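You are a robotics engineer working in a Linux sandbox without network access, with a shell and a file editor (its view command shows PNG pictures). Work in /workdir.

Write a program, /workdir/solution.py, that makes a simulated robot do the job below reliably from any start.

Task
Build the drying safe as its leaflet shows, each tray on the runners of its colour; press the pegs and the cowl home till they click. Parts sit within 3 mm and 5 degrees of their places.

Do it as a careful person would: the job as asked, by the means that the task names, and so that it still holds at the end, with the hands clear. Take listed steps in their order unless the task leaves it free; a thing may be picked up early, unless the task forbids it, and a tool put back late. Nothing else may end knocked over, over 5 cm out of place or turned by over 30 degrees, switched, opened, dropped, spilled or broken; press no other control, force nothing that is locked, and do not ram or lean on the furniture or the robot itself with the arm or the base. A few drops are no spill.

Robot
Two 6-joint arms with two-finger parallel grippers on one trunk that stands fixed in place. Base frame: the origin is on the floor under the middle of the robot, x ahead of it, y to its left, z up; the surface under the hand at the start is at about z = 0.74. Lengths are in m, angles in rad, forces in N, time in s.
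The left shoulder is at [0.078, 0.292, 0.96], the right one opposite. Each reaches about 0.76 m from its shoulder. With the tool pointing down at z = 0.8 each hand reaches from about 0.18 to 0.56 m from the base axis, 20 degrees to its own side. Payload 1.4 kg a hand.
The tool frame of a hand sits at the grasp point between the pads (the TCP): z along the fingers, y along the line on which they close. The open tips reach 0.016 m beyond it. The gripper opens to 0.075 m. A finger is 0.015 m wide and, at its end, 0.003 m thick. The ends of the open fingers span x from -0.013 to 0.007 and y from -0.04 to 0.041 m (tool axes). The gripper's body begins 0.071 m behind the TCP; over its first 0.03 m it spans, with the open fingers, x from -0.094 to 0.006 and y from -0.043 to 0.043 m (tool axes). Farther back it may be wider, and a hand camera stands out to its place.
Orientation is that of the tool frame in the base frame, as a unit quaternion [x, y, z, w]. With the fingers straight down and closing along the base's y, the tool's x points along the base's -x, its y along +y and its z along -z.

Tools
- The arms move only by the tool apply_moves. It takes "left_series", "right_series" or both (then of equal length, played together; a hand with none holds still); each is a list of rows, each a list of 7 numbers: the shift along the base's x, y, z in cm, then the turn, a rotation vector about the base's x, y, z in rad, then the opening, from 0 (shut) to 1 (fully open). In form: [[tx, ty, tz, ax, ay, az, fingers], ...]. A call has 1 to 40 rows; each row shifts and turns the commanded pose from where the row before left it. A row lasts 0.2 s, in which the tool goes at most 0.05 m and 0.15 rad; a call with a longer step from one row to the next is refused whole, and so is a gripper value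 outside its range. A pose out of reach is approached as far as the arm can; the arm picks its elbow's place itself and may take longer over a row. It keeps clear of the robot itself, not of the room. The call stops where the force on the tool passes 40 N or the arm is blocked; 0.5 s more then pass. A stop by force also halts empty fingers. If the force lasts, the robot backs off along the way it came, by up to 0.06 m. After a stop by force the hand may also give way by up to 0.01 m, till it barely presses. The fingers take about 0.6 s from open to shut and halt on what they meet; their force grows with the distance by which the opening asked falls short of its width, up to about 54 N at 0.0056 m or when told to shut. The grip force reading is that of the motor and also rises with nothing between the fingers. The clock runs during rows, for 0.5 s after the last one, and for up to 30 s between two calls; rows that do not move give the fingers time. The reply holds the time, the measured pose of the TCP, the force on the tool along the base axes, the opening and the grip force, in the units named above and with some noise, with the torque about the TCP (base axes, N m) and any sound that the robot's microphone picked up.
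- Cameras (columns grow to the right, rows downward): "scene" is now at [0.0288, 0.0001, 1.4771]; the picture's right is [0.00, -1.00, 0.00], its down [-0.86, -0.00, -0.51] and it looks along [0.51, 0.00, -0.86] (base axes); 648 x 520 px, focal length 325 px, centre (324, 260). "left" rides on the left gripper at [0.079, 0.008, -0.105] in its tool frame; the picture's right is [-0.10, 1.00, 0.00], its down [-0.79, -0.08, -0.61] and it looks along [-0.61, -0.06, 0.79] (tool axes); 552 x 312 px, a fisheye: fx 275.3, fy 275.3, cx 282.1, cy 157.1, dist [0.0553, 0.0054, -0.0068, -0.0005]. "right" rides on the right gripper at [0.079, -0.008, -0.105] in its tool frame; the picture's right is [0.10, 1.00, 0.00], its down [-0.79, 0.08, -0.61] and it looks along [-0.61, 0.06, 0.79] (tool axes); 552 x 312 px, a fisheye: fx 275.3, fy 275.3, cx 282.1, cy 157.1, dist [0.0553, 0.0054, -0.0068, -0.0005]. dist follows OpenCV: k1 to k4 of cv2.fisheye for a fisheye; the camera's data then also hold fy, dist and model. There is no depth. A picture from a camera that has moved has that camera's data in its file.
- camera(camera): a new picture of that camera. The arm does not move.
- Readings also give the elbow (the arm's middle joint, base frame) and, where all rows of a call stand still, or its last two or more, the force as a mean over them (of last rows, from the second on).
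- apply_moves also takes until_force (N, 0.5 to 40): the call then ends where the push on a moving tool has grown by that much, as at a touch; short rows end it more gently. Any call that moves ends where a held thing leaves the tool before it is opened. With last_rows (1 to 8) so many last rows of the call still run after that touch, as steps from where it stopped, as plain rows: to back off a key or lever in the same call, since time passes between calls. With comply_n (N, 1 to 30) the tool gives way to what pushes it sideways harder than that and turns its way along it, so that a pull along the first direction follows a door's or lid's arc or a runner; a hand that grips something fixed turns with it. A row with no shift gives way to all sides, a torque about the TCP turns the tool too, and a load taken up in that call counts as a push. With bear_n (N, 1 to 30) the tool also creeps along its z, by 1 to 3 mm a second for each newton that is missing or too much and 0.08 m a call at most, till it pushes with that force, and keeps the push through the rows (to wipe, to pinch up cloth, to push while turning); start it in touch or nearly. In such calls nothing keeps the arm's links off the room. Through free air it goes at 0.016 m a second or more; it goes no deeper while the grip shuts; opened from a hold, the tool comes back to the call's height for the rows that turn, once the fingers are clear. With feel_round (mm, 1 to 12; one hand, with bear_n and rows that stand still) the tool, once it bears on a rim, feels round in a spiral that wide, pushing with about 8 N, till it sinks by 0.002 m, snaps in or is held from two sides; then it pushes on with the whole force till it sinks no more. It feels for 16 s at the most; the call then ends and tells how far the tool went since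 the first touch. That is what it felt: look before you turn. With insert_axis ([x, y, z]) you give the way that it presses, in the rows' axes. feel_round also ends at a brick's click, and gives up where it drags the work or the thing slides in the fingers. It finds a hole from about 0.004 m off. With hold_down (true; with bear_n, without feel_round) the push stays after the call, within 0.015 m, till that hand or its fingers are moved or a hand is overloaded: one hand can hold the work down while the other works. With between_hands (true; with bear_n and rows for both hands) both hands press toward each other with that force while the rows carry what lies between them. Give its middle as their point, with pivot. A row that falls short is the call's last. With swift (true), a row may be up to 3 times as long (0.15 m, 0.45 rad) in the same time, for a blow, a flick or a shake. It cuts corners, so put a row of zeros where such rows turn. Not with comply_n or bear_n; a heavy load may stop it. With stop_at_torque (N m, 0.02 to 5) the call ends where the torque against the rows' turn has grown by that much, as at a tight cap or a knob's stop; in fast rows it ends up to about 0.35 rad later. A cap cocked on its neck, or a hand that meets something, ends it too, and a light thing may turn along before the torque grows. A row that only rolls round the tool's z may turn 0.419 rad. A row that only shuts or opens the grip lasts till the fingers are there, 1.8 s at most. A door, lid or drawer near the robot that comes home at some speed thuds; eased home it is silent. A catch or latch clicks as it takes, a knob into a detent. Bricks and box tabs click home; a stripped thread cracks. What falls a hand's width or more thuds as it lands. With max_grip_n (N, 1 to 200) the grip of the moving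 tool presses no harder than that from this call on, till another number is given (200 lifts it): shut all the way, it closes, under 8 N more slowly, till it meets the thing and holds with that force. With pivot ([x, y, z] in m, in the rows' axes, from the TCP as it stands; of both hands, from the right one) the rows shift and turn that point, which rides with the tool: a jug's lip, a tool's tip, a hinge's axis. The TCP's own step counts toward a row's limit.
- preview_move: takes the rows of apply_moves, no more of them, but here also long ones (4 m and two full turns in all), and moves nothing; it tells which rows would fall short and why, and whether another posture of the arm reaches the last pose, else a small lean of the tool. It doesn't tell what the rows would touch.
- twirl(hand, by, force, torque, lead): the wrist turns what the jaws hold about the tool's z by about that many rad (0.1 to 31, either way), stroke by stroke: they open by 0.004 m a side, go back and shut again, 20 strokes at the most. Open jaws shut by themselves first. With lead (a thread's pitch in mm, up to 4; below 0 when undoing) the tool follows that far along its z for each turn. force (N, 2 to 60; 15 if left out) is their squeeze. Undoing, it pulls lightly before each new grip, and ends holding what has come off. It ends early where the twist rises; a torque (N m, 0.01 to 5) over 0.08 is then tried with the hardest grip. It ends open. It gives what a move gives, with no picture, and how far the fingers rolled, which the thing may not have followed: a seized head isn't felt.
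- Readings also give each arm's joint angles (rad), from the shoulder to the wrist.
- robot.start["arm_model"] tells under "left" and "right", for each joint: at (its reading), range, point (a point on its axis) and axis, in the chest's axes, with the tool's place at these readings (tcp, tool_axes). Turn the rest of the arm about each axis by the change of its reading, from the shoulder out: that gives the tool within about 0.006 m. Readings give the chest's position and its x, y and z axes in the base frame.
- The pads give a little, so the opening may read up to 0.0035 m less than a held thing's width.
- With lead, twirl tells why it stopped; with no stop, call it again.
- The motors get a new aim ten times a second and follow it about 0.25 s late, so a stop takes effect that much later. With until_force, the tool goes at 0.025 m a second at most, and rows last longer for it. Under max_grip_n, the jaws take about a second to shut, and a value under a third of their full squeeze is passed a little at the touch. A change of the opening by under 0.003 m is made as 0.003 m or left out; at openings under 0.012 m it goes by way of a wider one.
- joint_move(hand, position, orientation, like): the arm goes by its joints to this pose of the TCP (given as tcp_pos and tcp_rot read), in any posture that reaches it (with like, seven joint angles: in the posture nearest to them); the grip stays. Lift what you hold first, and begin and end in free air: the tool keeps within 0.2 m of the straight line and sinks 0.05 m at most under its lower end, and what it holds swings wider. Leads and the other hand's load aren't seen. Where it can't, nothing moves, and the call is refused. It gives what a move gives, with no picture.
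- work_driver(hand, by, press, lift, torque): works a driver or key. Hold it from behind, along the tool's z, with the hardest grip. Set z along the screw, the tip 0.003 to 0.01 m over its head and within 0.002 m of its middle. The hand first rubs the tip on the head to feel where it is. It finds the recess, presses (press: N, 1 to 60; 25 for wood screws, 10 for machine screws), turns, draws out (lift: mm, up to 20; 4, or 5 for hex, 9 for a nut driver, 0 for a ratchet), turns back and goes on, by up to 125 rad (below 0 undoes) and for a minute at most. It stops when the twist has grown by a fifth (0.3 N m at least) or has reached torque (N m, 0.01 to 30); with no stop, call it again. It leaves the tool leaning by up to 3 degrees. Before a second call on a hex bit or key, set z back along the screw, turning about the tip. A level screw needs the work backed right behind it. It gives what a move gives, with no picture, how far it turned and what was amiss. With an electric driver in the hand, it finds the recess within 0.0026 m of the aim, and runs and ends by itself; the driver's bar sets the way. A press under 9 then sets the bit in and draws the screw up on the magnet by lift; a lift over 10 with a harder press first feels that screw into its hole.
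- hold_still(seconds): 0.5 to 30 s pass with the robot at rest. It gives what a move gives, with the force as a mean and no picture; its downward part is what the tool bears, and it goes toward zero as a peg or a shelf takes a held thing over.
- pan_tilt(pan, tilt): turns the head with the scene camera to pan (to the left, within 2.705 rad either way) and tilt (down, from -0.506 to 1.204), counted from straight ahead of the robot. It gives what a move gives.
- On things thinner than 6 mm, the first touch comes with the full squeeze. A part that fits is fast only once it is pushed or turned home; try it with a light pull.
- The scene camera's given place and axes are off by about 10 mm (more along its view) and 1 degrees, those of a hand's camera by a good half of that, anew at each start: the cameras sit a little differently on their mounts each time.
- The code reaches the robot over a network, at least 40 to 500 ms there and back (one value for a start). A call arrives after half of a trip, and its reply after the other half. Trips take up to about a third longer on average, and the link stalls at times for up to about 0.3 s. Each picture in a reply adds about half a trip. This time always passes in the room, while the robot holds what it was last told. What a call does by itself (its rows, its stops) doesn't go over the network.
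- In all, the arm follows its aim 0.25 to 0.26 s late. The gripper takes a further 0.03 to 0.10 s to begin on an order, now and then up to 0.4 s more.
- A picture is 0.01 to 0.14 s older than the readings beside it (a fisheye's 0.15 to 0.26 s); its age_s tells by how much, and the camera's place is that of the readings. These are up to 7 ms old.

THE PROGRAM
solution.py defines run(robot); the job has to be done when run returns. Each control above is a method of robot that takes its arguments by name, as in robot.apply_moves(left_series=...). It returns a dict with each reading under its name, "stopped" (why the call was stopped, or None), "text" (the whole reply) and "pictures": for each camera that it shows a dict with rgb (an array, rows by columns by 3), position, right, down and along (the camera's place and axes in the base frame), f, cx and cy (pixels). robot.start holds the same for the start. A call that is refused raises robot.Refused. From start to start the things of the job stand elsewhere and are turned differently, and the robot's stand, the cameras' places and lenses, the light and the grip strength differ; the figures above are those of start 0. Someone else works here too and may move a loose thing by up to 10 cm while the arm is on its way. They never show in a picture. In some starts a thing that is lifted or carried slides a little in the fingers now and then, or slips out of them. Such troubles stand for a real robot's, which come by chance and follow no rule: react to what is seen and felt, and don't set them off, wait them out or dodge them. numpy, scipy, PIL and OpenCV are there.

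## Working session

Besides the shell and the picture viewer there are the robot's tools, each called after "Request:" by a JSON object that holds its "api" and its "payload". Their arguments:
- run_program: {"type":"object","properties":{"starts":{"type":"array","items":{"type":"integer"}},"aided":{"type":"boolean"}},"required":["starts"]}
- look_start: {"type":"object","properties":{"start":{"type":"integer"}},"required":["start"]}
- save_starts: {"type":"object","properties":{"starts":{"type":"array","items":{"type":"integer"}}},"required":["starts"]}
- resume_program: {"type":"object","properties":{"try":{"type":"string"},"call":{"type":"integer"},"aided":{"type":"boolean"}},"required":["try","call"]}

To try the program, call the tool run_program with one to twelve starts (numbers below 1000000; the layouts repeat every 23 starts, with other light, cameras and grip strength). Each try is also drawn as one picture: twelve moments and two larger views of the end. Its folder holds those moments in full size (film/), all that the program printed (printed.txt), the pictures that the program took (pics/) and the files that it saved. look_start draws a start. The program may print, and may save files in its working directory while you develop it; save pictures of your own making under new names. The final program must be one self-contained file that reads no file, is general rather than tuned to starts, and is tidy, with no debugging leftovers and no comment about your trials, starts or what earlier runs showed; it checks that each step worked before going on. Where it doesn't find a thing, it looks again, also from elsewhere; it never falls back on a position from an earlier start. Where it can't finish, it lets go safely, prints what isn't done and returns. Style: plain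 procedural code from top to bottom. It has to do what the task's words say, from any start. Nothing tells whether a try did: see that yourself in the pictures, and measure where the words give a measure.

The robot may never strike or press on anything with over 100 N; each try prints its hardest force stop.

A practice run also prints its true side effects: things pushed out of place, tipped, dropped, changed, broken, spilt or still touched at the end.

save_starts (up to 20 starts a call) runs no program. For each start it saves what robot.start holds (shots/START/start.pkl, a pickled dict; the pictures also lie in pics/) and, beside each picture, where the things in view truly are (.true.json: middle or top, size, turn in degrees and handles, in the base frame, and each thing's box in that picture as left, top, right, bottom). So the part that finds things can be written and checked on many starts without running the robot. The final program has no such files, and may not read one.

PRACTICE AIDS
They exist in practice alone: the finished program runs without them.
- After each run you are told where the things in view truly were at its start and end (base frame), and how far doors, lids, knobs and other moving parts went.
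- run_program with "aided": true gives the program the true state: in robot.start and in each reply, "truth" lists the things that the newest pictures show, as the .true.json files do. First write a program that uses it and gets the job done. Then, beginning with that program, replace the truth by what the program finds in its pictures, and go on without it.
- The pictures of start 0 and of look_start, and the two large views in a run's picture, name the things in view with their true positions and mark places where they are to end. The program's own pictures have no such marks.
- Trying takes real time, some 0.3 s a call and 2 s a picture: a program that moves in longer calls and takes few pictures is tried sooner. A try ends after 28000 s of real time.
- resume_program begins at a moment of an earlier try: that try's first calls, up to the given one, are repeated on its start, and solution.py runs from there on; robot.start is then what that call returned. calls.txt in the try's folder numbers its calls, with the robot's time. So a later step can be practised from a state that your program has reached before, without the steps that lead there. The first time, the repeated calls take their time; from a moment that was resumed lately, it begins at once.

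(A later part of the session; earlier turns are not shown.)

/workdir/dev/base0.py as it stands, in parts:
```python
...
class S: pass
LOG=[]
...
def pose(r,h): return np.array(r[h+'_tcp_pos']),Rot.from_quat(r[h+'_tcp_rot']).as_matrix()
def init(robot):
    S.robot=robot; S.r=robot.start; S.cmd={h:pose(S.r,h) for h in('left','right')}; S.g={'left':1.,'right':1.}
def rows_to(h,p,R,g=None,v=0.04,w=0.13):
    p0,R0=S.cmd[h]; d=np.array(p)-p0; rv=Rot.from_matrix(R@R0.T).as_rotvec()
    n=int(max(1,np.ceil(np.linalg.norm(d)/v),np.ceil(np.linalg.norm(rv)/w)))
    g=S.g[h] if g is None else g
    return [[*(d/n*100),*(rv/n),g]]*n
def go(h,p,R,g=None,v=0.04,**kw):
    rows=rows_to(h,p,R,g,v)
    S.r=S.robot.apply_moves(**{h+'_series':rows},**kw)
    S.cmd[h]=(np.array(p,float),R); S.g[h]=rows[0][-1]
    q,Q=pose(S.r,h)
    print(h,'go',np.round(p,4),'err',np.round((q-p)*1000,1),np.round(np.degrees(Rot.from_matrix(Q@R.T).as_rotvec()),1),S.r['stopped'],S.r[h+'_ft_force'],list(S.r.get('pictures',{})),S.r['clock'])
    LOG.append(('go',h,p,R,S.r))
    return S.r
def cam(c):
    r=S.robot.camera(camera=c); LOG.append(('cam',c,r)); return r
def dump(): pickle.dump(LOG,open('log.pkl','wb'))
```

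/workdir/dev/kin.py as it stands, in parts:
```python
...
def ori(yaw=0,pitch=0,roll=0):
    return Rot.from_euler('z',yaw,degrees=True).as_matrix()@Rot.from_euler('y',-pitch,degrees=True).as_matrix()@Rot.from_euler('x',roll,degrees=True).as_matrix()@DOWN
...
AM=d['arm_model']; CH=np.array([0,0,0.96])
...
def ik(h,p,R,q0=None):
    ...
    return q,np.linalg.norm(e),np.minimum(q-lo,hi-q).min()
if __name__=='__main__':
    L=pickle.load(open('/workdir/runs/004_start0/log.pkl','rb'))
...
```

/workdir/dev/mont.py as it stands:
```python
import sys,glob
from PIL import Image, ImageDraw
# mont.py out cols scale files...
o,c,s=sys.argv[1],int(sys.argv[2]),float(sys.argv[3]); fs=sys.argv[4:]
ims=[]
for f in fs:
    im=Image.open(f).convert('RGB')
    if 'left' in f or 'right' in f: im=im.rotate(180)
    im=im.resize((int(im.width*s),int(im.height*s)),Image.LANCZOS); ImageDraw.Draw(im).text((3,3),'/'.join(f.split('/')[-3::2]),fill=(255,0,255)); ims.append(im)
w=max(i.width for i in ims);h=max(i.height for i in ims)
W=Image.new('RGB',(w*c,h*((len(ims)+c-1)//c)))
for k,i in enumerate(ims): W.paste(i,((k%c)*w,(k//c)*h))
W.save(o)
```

View /workdir/out/a.png

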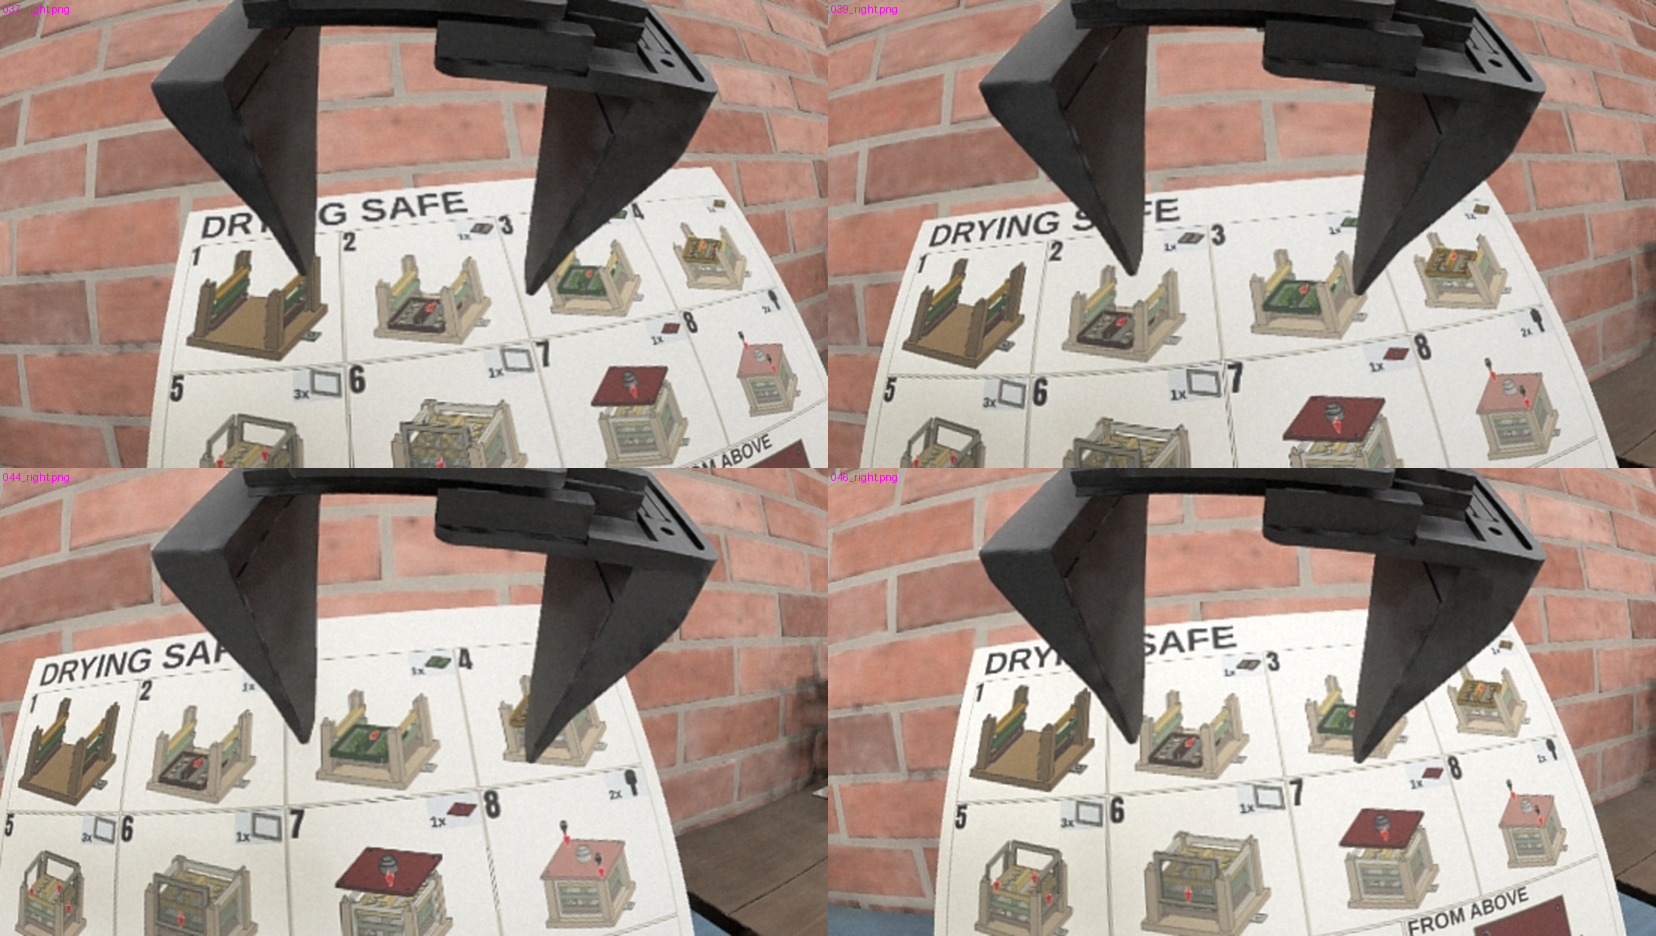

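View /workdir/out/b.png

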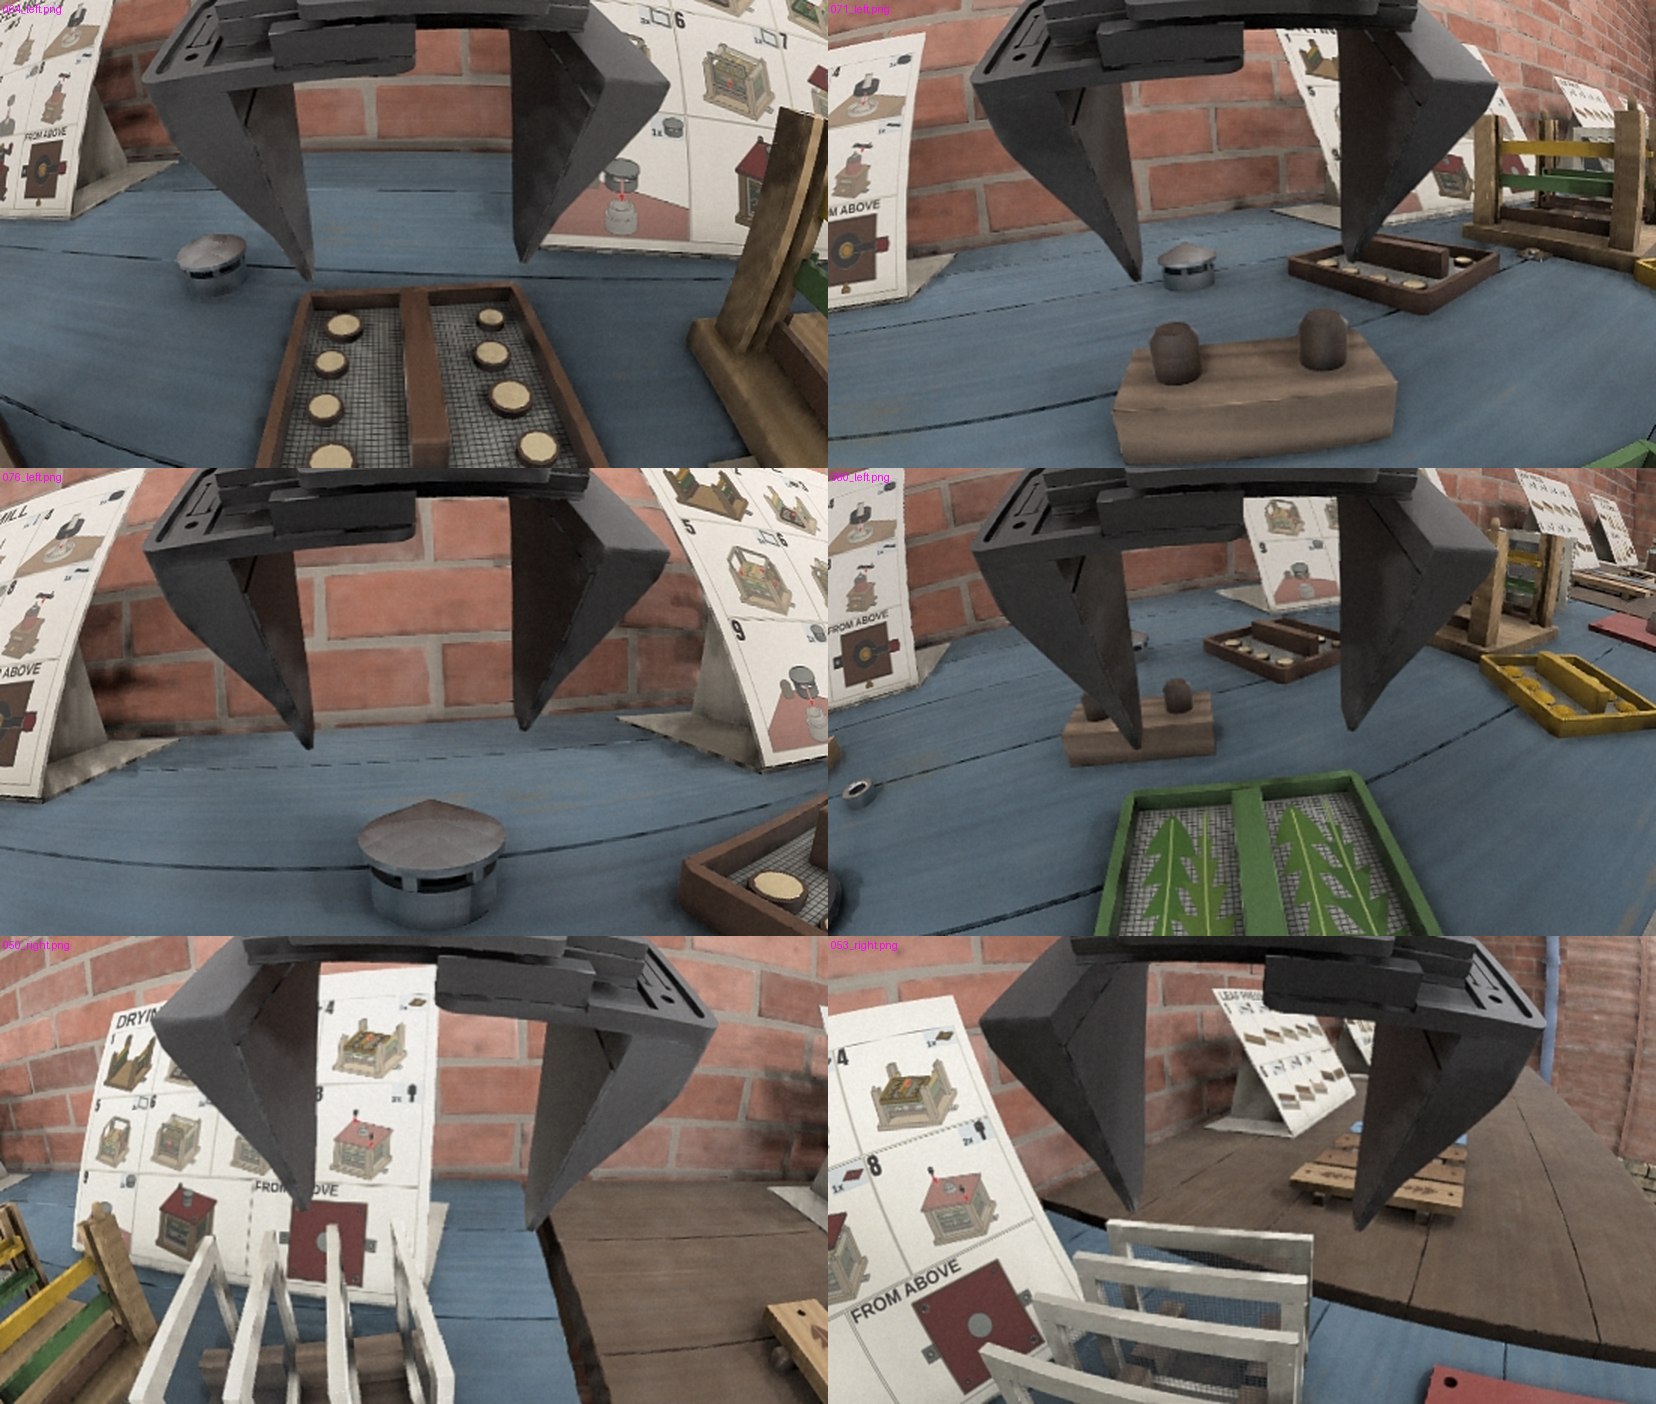

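```bash
cd /workdir
python3 - <<'E'
src=open('/workdir/dev/kin.py').read()
body=src[src.index('J=[0,1'):src.index("if __name__")]
base=open('/workdir/dev/base0.py').read()
base=base.replace("def init(robot):","CH=np.array([0,0,0.96]); AM={}\n"+body+"def init(robot):\n    AM.update(robot.start['arm_model'])")
base=base.replace("    rows=rows_to(h,p,R,g,v)\n","""    rows=rows_to(h,p,R,g,v)
    q=np.array(S.r[h+'_joint angles'])[J]; a,A=S.cmd[h]
    for row in rows:
        a=a+np.array(row[:3])/100; A=Rot.from_rotvec(row[3:6]).as_matrix()@A
        q,e,m=ik(h,a,A,q)
        if e>1e-3 or m<0.02: print('SKIP',h,p,e,m); return None
""")
base=base.replace("    LOG.append(('go',h,p,R,S.r))","    LOG.append(('go',h,p,R,S.r))\n    if S.r['stopped'] or 'out of reach' in S.r['text']: S.cmd[h]=(q,Q); print([x for x in S.r['text'].split('\\n') if not x.startswith(('left_','right_','chest','head','clock'))])")
open('/workdir/dev/base1.py','w').write(base)
E
cat dev/base1.py > solution.py; cat >> solution.py <<'E'
def camgo(h,cp,yaw,pitch):
    R=ori(yaw,pitch); off=np.array([0.079,0.008 if h=='left' else -0.008,-0.105])
    if go(h,np.array(cp)-R@off,R): cam(h)
def run(robot):
    init(robot)
    go('left',[0.30,0.35,1.0],ori(0))
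    go('right',[0.35,-0.2,1.0],ori(0,10))
    for p,y,pi in [([0.40,-0.12,0.875],0,0),([0.44,-0.12,0.875],0,0),([0.42,-0.06,0.88],0,0),([0.45,-0.06,0.88],30,10),([0.44,-0.01,0.885],20,15),([0.47,0.01,0.885],20,25),([0.52,-0.12,0.89],0,15),([0.56,-0.12,0.89],0,25),([0.56,-0.05,0.89],30,30),
        ([0.49,-0.05,0.885],60,15),([0.46,-0.12,0.885],-30,5),([0.44,-0.055,0.88],0,25),([0.40,-0.055,0.86],0,35),([0.40,-0.055,0.81],0,40),([0.44,-0.055,0.80],0,40),([0.44,-0.055,0.82],0,50),([0.38,-0.055,0.86],0,30)]:
        if go('right',p,ori(y,pi)): cam('right')
    cam('scene')
    go('right',[0.36,-0.15,0.92],ori(0,10))
    for p,y,pi in [([0.46,-0.25,0.90],17,5),([0.50,-0.29,0.89],17,10),([0.46,-0.31,0.82],17,25),([0.43,-0.23,0.83],-30,20),([0.40,-0.34,0.84],50,15),([0.37,-0.30,0.80],0,0),([0.39,-0.30,0.795],0,35),([0.36,-0.30,0.80],0,45),([0.36,-0.30,0.85],0,-15)]:
        if go('right',p,ori(y,pi)): cam('right')
    go('right',[0.30,-0.4,0.98],ori(0,0))
    go('left',[0.40,0.15,0.92],ori(-20,10))
    for p,y,pi in [([0.46,0.05,0.89],-45,15),([0.50,0.02,0.89],-60,25),([0.48,0.06,0.84],-60,30),([0.50,0.07,0.81],-70,40),([0.45,0.05,0.84],-40,25),([0.37,0.03,0.83],-30,0),([0.38,0.03,0.80],-30,10),([0.37,0.03,0.80],-90,15),([0.35,0.31,0.83],-23,0),([0.35,0.31,0.80],40,10),([0.48,0.316,0.80],-21,5),([0.49,0.316,0.80],30,20),([0.55,0.16,0.82],10,20),([0.65,0.286,0.80],0,35)]:
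        if go('left',p,ori(y,pi)): cam('left')
    go('left',[0.40,0.25,0.9],ori(0,10))
    for g in (0.75,0.5,0.25,0.1,0.0):
        go('left',[0.40,0.25,0.9],ori(0,10),g); cam('left'); print(S.r['left_opening'],S.r['left_finger_force'])
    go('left',[0.40,0.0,0.92],ori(-60,10)); cam('scene'); cam('right')
    go('right',[0.40,-0.2,0.95],ori(60,20)); cam('right'); cam('left')
    dump()
E
```

```text
(no output)
```

Request:
{"api": "run_program", "payload": {"starts": [0], "aided": true}}

```text
start 0: the program ran to its end; ended at 131 s after 103 calls; force stops 0; side effects: none; picture: runs/006_start0/film.png
truly, at the start (base frame, m): mesh screen middle [0.538, -0.227, 0.799], turned 17.0 degrees; mesh screen middle [0.549, -0.261, 0.799], turned 17.0 degrees; mesh screen middle [0.56, -0.296, 0.799], turned 17.0 degrees; mesh screen middle [0.57, -0.33, 0.799], turned 17.0 degrees; root drying tray middle [0.577, 0.158, 0.751], turned -80.0 degrees; leaf drying tray middle [0.353, 0.312, 0.751], turned -113.0 degrees; flower drying tray middle [0.37, 0.026, 0.751], turned -120.0 degrees; safe roof middle [0.357, -0.304, 0.757], turned -91.0 degrees; roof peg middle [0.494, 0.338, 0.76], turned -111.0 degrees; roof peg middle [0.477, 0.294, 0.76], turned -111.0 degrees; vent cowl middle [0.648, 0.286, 0.755], turned -84.0 degrees; peg block middle [0.485, 0.316, 0.751], turned -111.0 degrees; top board middle [0.537, -0.62, 0.76], turned 0.0 degrees; screen stand middle [0.554, -0.279, 0.758], turned -73.0 degrees; corrugated card middle [0.537, -0.706, 0.756], turned 0.0 degrees
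truly, at the end (base frame, m): mesh screen middle [0.538, -0.227, 0.799], turned 17.0 degrees; mesh screen middle [0.549, -0.261, 0.799], turned 17.0 degrees; mesh screen middle [0.56, -0.296, 0.799], turned 17.0 degrees; mesh screen middle [0.57, -0.33, 0.799], turned 17.0 degrees; root drying tray middle [0.577, 0.158, 0.751], turned -80.0 degrees; leaf drying tray middle [0.353, 0.312, 0.751], turned -113.0 degrees; flower drying tray middle [0.37, 0.026, 0.751], turned -120.0 degrees; safe roof middle [0.357, -0.304, 0.757], turned -91.0 degrees; roof peg middle [0.494, 0.338, 0.76], turned -111.0 degrees; vent cowl middle [0.648, 0.286, 0.755], turned -84.0 degrees; screen stand middle [0.554, -0.279, 0.758], turned -73.0 degrees; peg block middle [0.485, 0.316, 0.751], turned -111.0 degrees; drying safe leaflet middle [0.782, -0.118, 0.873], turned -94.0 degrees
[] 63.2
right go [ 0.36 -0.3   0.8 ] err [ 1.3 -0.7  0.5] [-0.   0.5  0.1] None [1.7, 1.4, -0.4] [] 65.2
right go [ 0.36 -0.3   0.85] err [-1.3 -0.6  1.2] [ 0.1  0.1 -0. ] None [-2.8, -0.4, 0.3] [] 68.5
right go [ 0.3  -0.4   0.98] err [-0.2 -0.3 -1.9] [-0.1  0.5 -0.1] None [0.3, -0.2, -0.4] [] 71.1
left go [0.4  0.15 0.92] err [-2.3  2.   0.5] [-0.2  0.4 -0. ] None [-2.6, 1.1, -0.2] [] 73.2
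left go [0.46 0.05 0.89] err [-0.4  3.4  1.1] [0.1 0.1 0.4] None [-3.2, 1.8, -0.3] [] 75.0
left go [0.5  0.02 0.89] err [-1.9  2.1  1.2] [0.1 0.3 0.3] None [-4.0, 1.8, -0.6] [] 77.1
left go [0.48 0.06 0.84] err [ 13.1 -22.5  26.5] [-5.1 -3.1 -0.8] None [1.5, -3.3, 6.3] [] 79.0
left go [0.5  0.07 0.81] err [ -2.3 -37.4  52.1] [-8.8 -1.1 -2.9] None [-8.4, 0.5, 11.6] [] 81.0
left go [0.45 0.05 0.84] err [28.2 -6.  26.7] [-3.4 -6.7  1.2] None [-1.2, 3.7, 5.3] [] 83.5
left go [0.37 0.03 0.83] err [2.7 1.3 2.2] [ 0.1 -0.6 -0.1] None [-4.1, 3.4, 0.2] [] 85.9
left go [0.38 0.03 0.8 ] err [-0.4 -0.2 -2.1] [0.1 0.5 0.2] None [2.1, -2.8, 0.1] [] 87.8
left go [0.37 0.03 0.8 ] err [ 1.3  0.4 -2.1] [0.2 0.1 0.6] None [-0.4, 0.7, 0.3] [] 91.2
left go [0.35 0.31 0.83] err [-0.4 -0.8 -3. ] [-0.1  0.1 -0.4] None [-2.0, 0.2, -0.2] [] 94.8
left go [0.35 0.31 0.8 ] err [ 0.4 -2.3 -0.2] [-0.4  0.2 -0.5] None [0.8, -0.1, 1.0] [] 98.2
left go [0.48  0.316 0.8  ] err [-1.   1.3  1.2] [ 0.3 -0.1  0.5] None [-3.6, 0.0, 0.2] [] 101.6
left go [0.49  0.316 0.8  ] err [-0.8 -0.9 -1.8] [-0.3  0.4 -0. ] None [-0.7, 0.4, 1.2] [] 104.8
left go [0.55 0.16 0.82] err [-0.4  3.   1. ] [-0.2 -0.4  0.6] None [-5.3, 2.8, 0.1] [] 107.4
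left go [0.65  0.286 0.8  ] err [-2.8 -0.7  0.6] [0.1 0.4 0.5] None [-6.1, 0.3, 0.6] [] 109.9
left go [0.4  0.25 0.9 ] err [4.1 2.1 0.1] [-0.2 -0.2 -0. ] None [3.6, -0.4, -0.3] [] 112.9
left go [0.4  0.25 0.9 ] err [ 2.3  2.1 -0.2] [-0.3  0.   0.3] None [1.0, 0.6, 0.3] [] 114.2
0.056 0.0
left go [0.4  0.25 0.9 ] err [ 2.3  2.  -0.2] [-0.3  0.   0.3] None [1.1, 0.1, 0.5] [] 116.2
0.038 0.1
left go [0.4  0.25 0.9 ] err [ 2.3  1.9 -0.2] [-0.3  0.   0.3] None [1.7, 0.9, 0.6] [] 118.1
0.019 0.1
left go [0.4  0.25 0.9 ] err [ 2.2  1.8 -0.2] [-0.3  0.   0.3] None [1.4, -0.9, -0.7] [] 120.1
0.008 0.2
left go [0.4  0.25 0.9 ] err [ 2.2  1.8 -0.2] [-0.3  0.   0.3] None [0.4, 0.1, -0.3] [] 121.8
0.0 41.5
left go [0.4  0.   0.92] err [0.3 2.8 1.4] [-0.  -0.3  0.6] None [2.4, -3.7, 0.0] [] 125.2
right go [ 0.4  -0.2   0.95] err [-1.4 -2.5  1.8] [-0.4 -0.  -0.1] None [0.8, -0.3, 1.7] [] 129.1
```

```bash
cd /workdir/runs/006_start0/pics; grep -c SKIP ../printed.txt; ls *.png | tr '\n' ' '; F=($(ls *_right.png)); python3 /workdir/dev/mont.py /workdir/out/a.png 3 1 ${F[@]:1:15}
```

```text
0
000_left.png 000_right.png 000_scene.png 005_right.png 007_right.png 009_right.png 012_right.png 014_right.png 016_right.png 019_right.png 021_right.png 023_right.png 026_right.png 028_right.png 031_right.png 033_right.png 035_right.png 038_right.png 040_right.png 042_right.png 043_scene.png 046_right.png 049_right.png 051_right.png 054_right.png 056_right.png 059_right.png 061_right.png 063_right.png 066_right.png 071_left.png 073_left.png 075_left.png 078_left.png 080_left.png 082_left.png 085_left.png 087_left.png 090_left.png 093_left.png 095_left.png 098_left.png 100_left.png 102_left.png 106_left.png 109_left.png 111_left.png 113_left.png 115_left.png 118_scene.png 119_right.png 121_right.png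 122_left.png 
```

View /workdir/out/a.png

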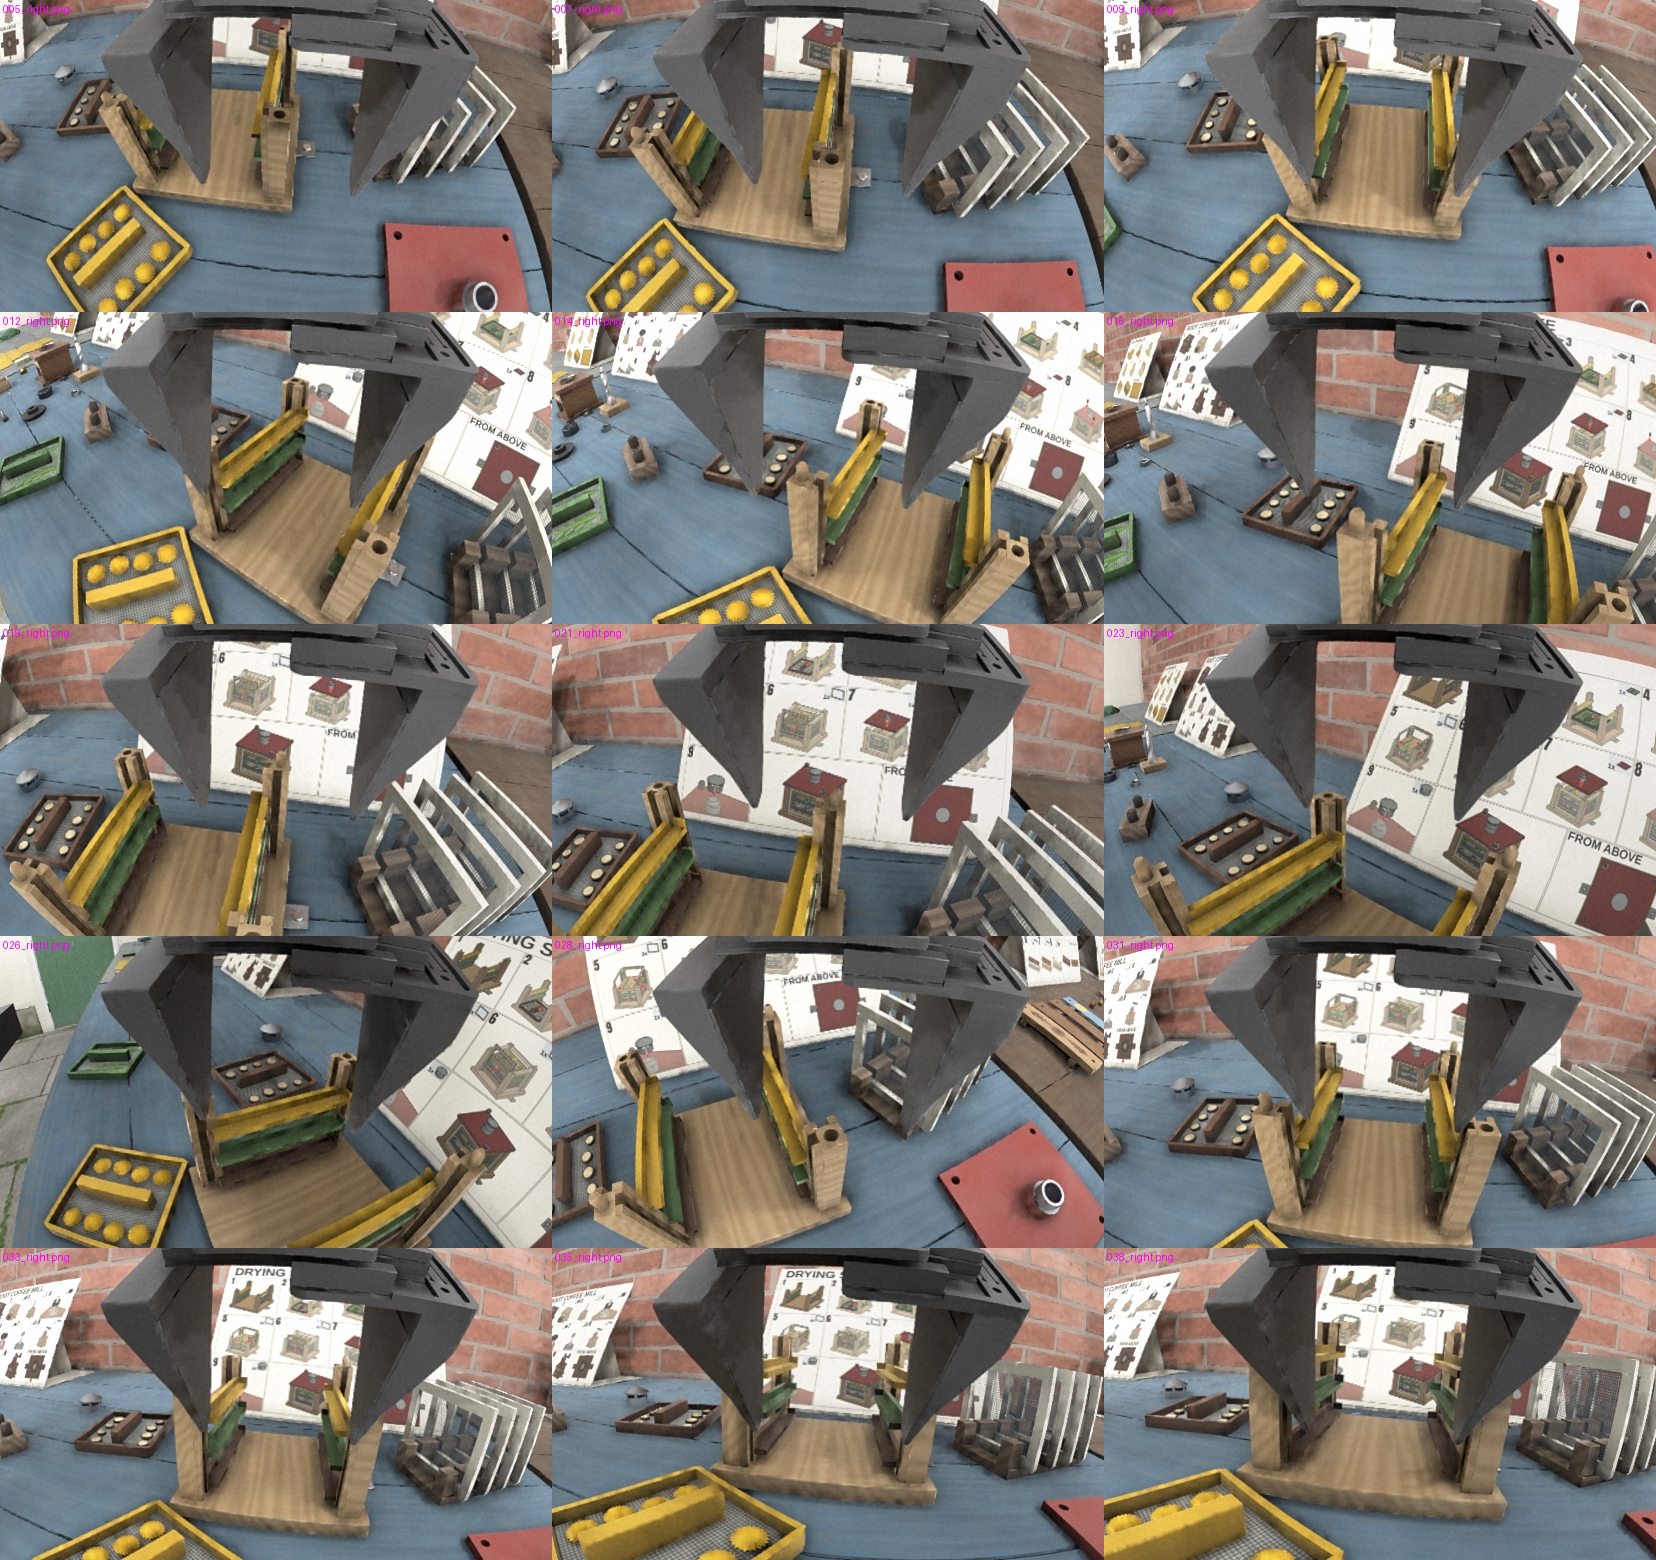

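```bash
cd /workdir; cat > dev/zoom.py <<'E'
import sys
from PIL import Image, ImageDraw
# zoom.py out cols size  file:cx:cy:half ... (coords in rotated picture for hand cams)
o,c,sz=sys.argv[1],int(sys.argv[2]),int(sys.argv[3]); ims=[]
for a in sys.argv[4:]:
    f,x,y,h=a.split(':'); x,y,h=int(x),int(y),int(h)
    im=Image.open(f).convert('RGB')
    if 'left' in f or 'right' in f: im=im.rotate(180)
    im=im.crop((x-h,y-h,x+h,y+h)).resize((sz,sz),Image.BICUBIC); ImageDraw.Draw(im).text((3,3),a.split('/')[-1],fill=(255,0,255)); ims.append(im)
W=Image.new('RGB',(sz*c,sz*((len(ims)+c-1)//c)))
for k,i in enumerate(ims): W.paste(i,((k%c)*sz,(k//c)*sz))
W.save(o)
E
cd runs/006_start0/pics; python3 /workdir/dev/zoom.py /workdir/out/a.png 3 500 007_right.png:278:165:35 016_right.png:265:225:45 ../../005_start0/pics/022_right.png:245:290:35 023_right.png:225:210:50 026_right.png:215:205:50 028_right.png:265:225:50
```

```text
(no output)
```

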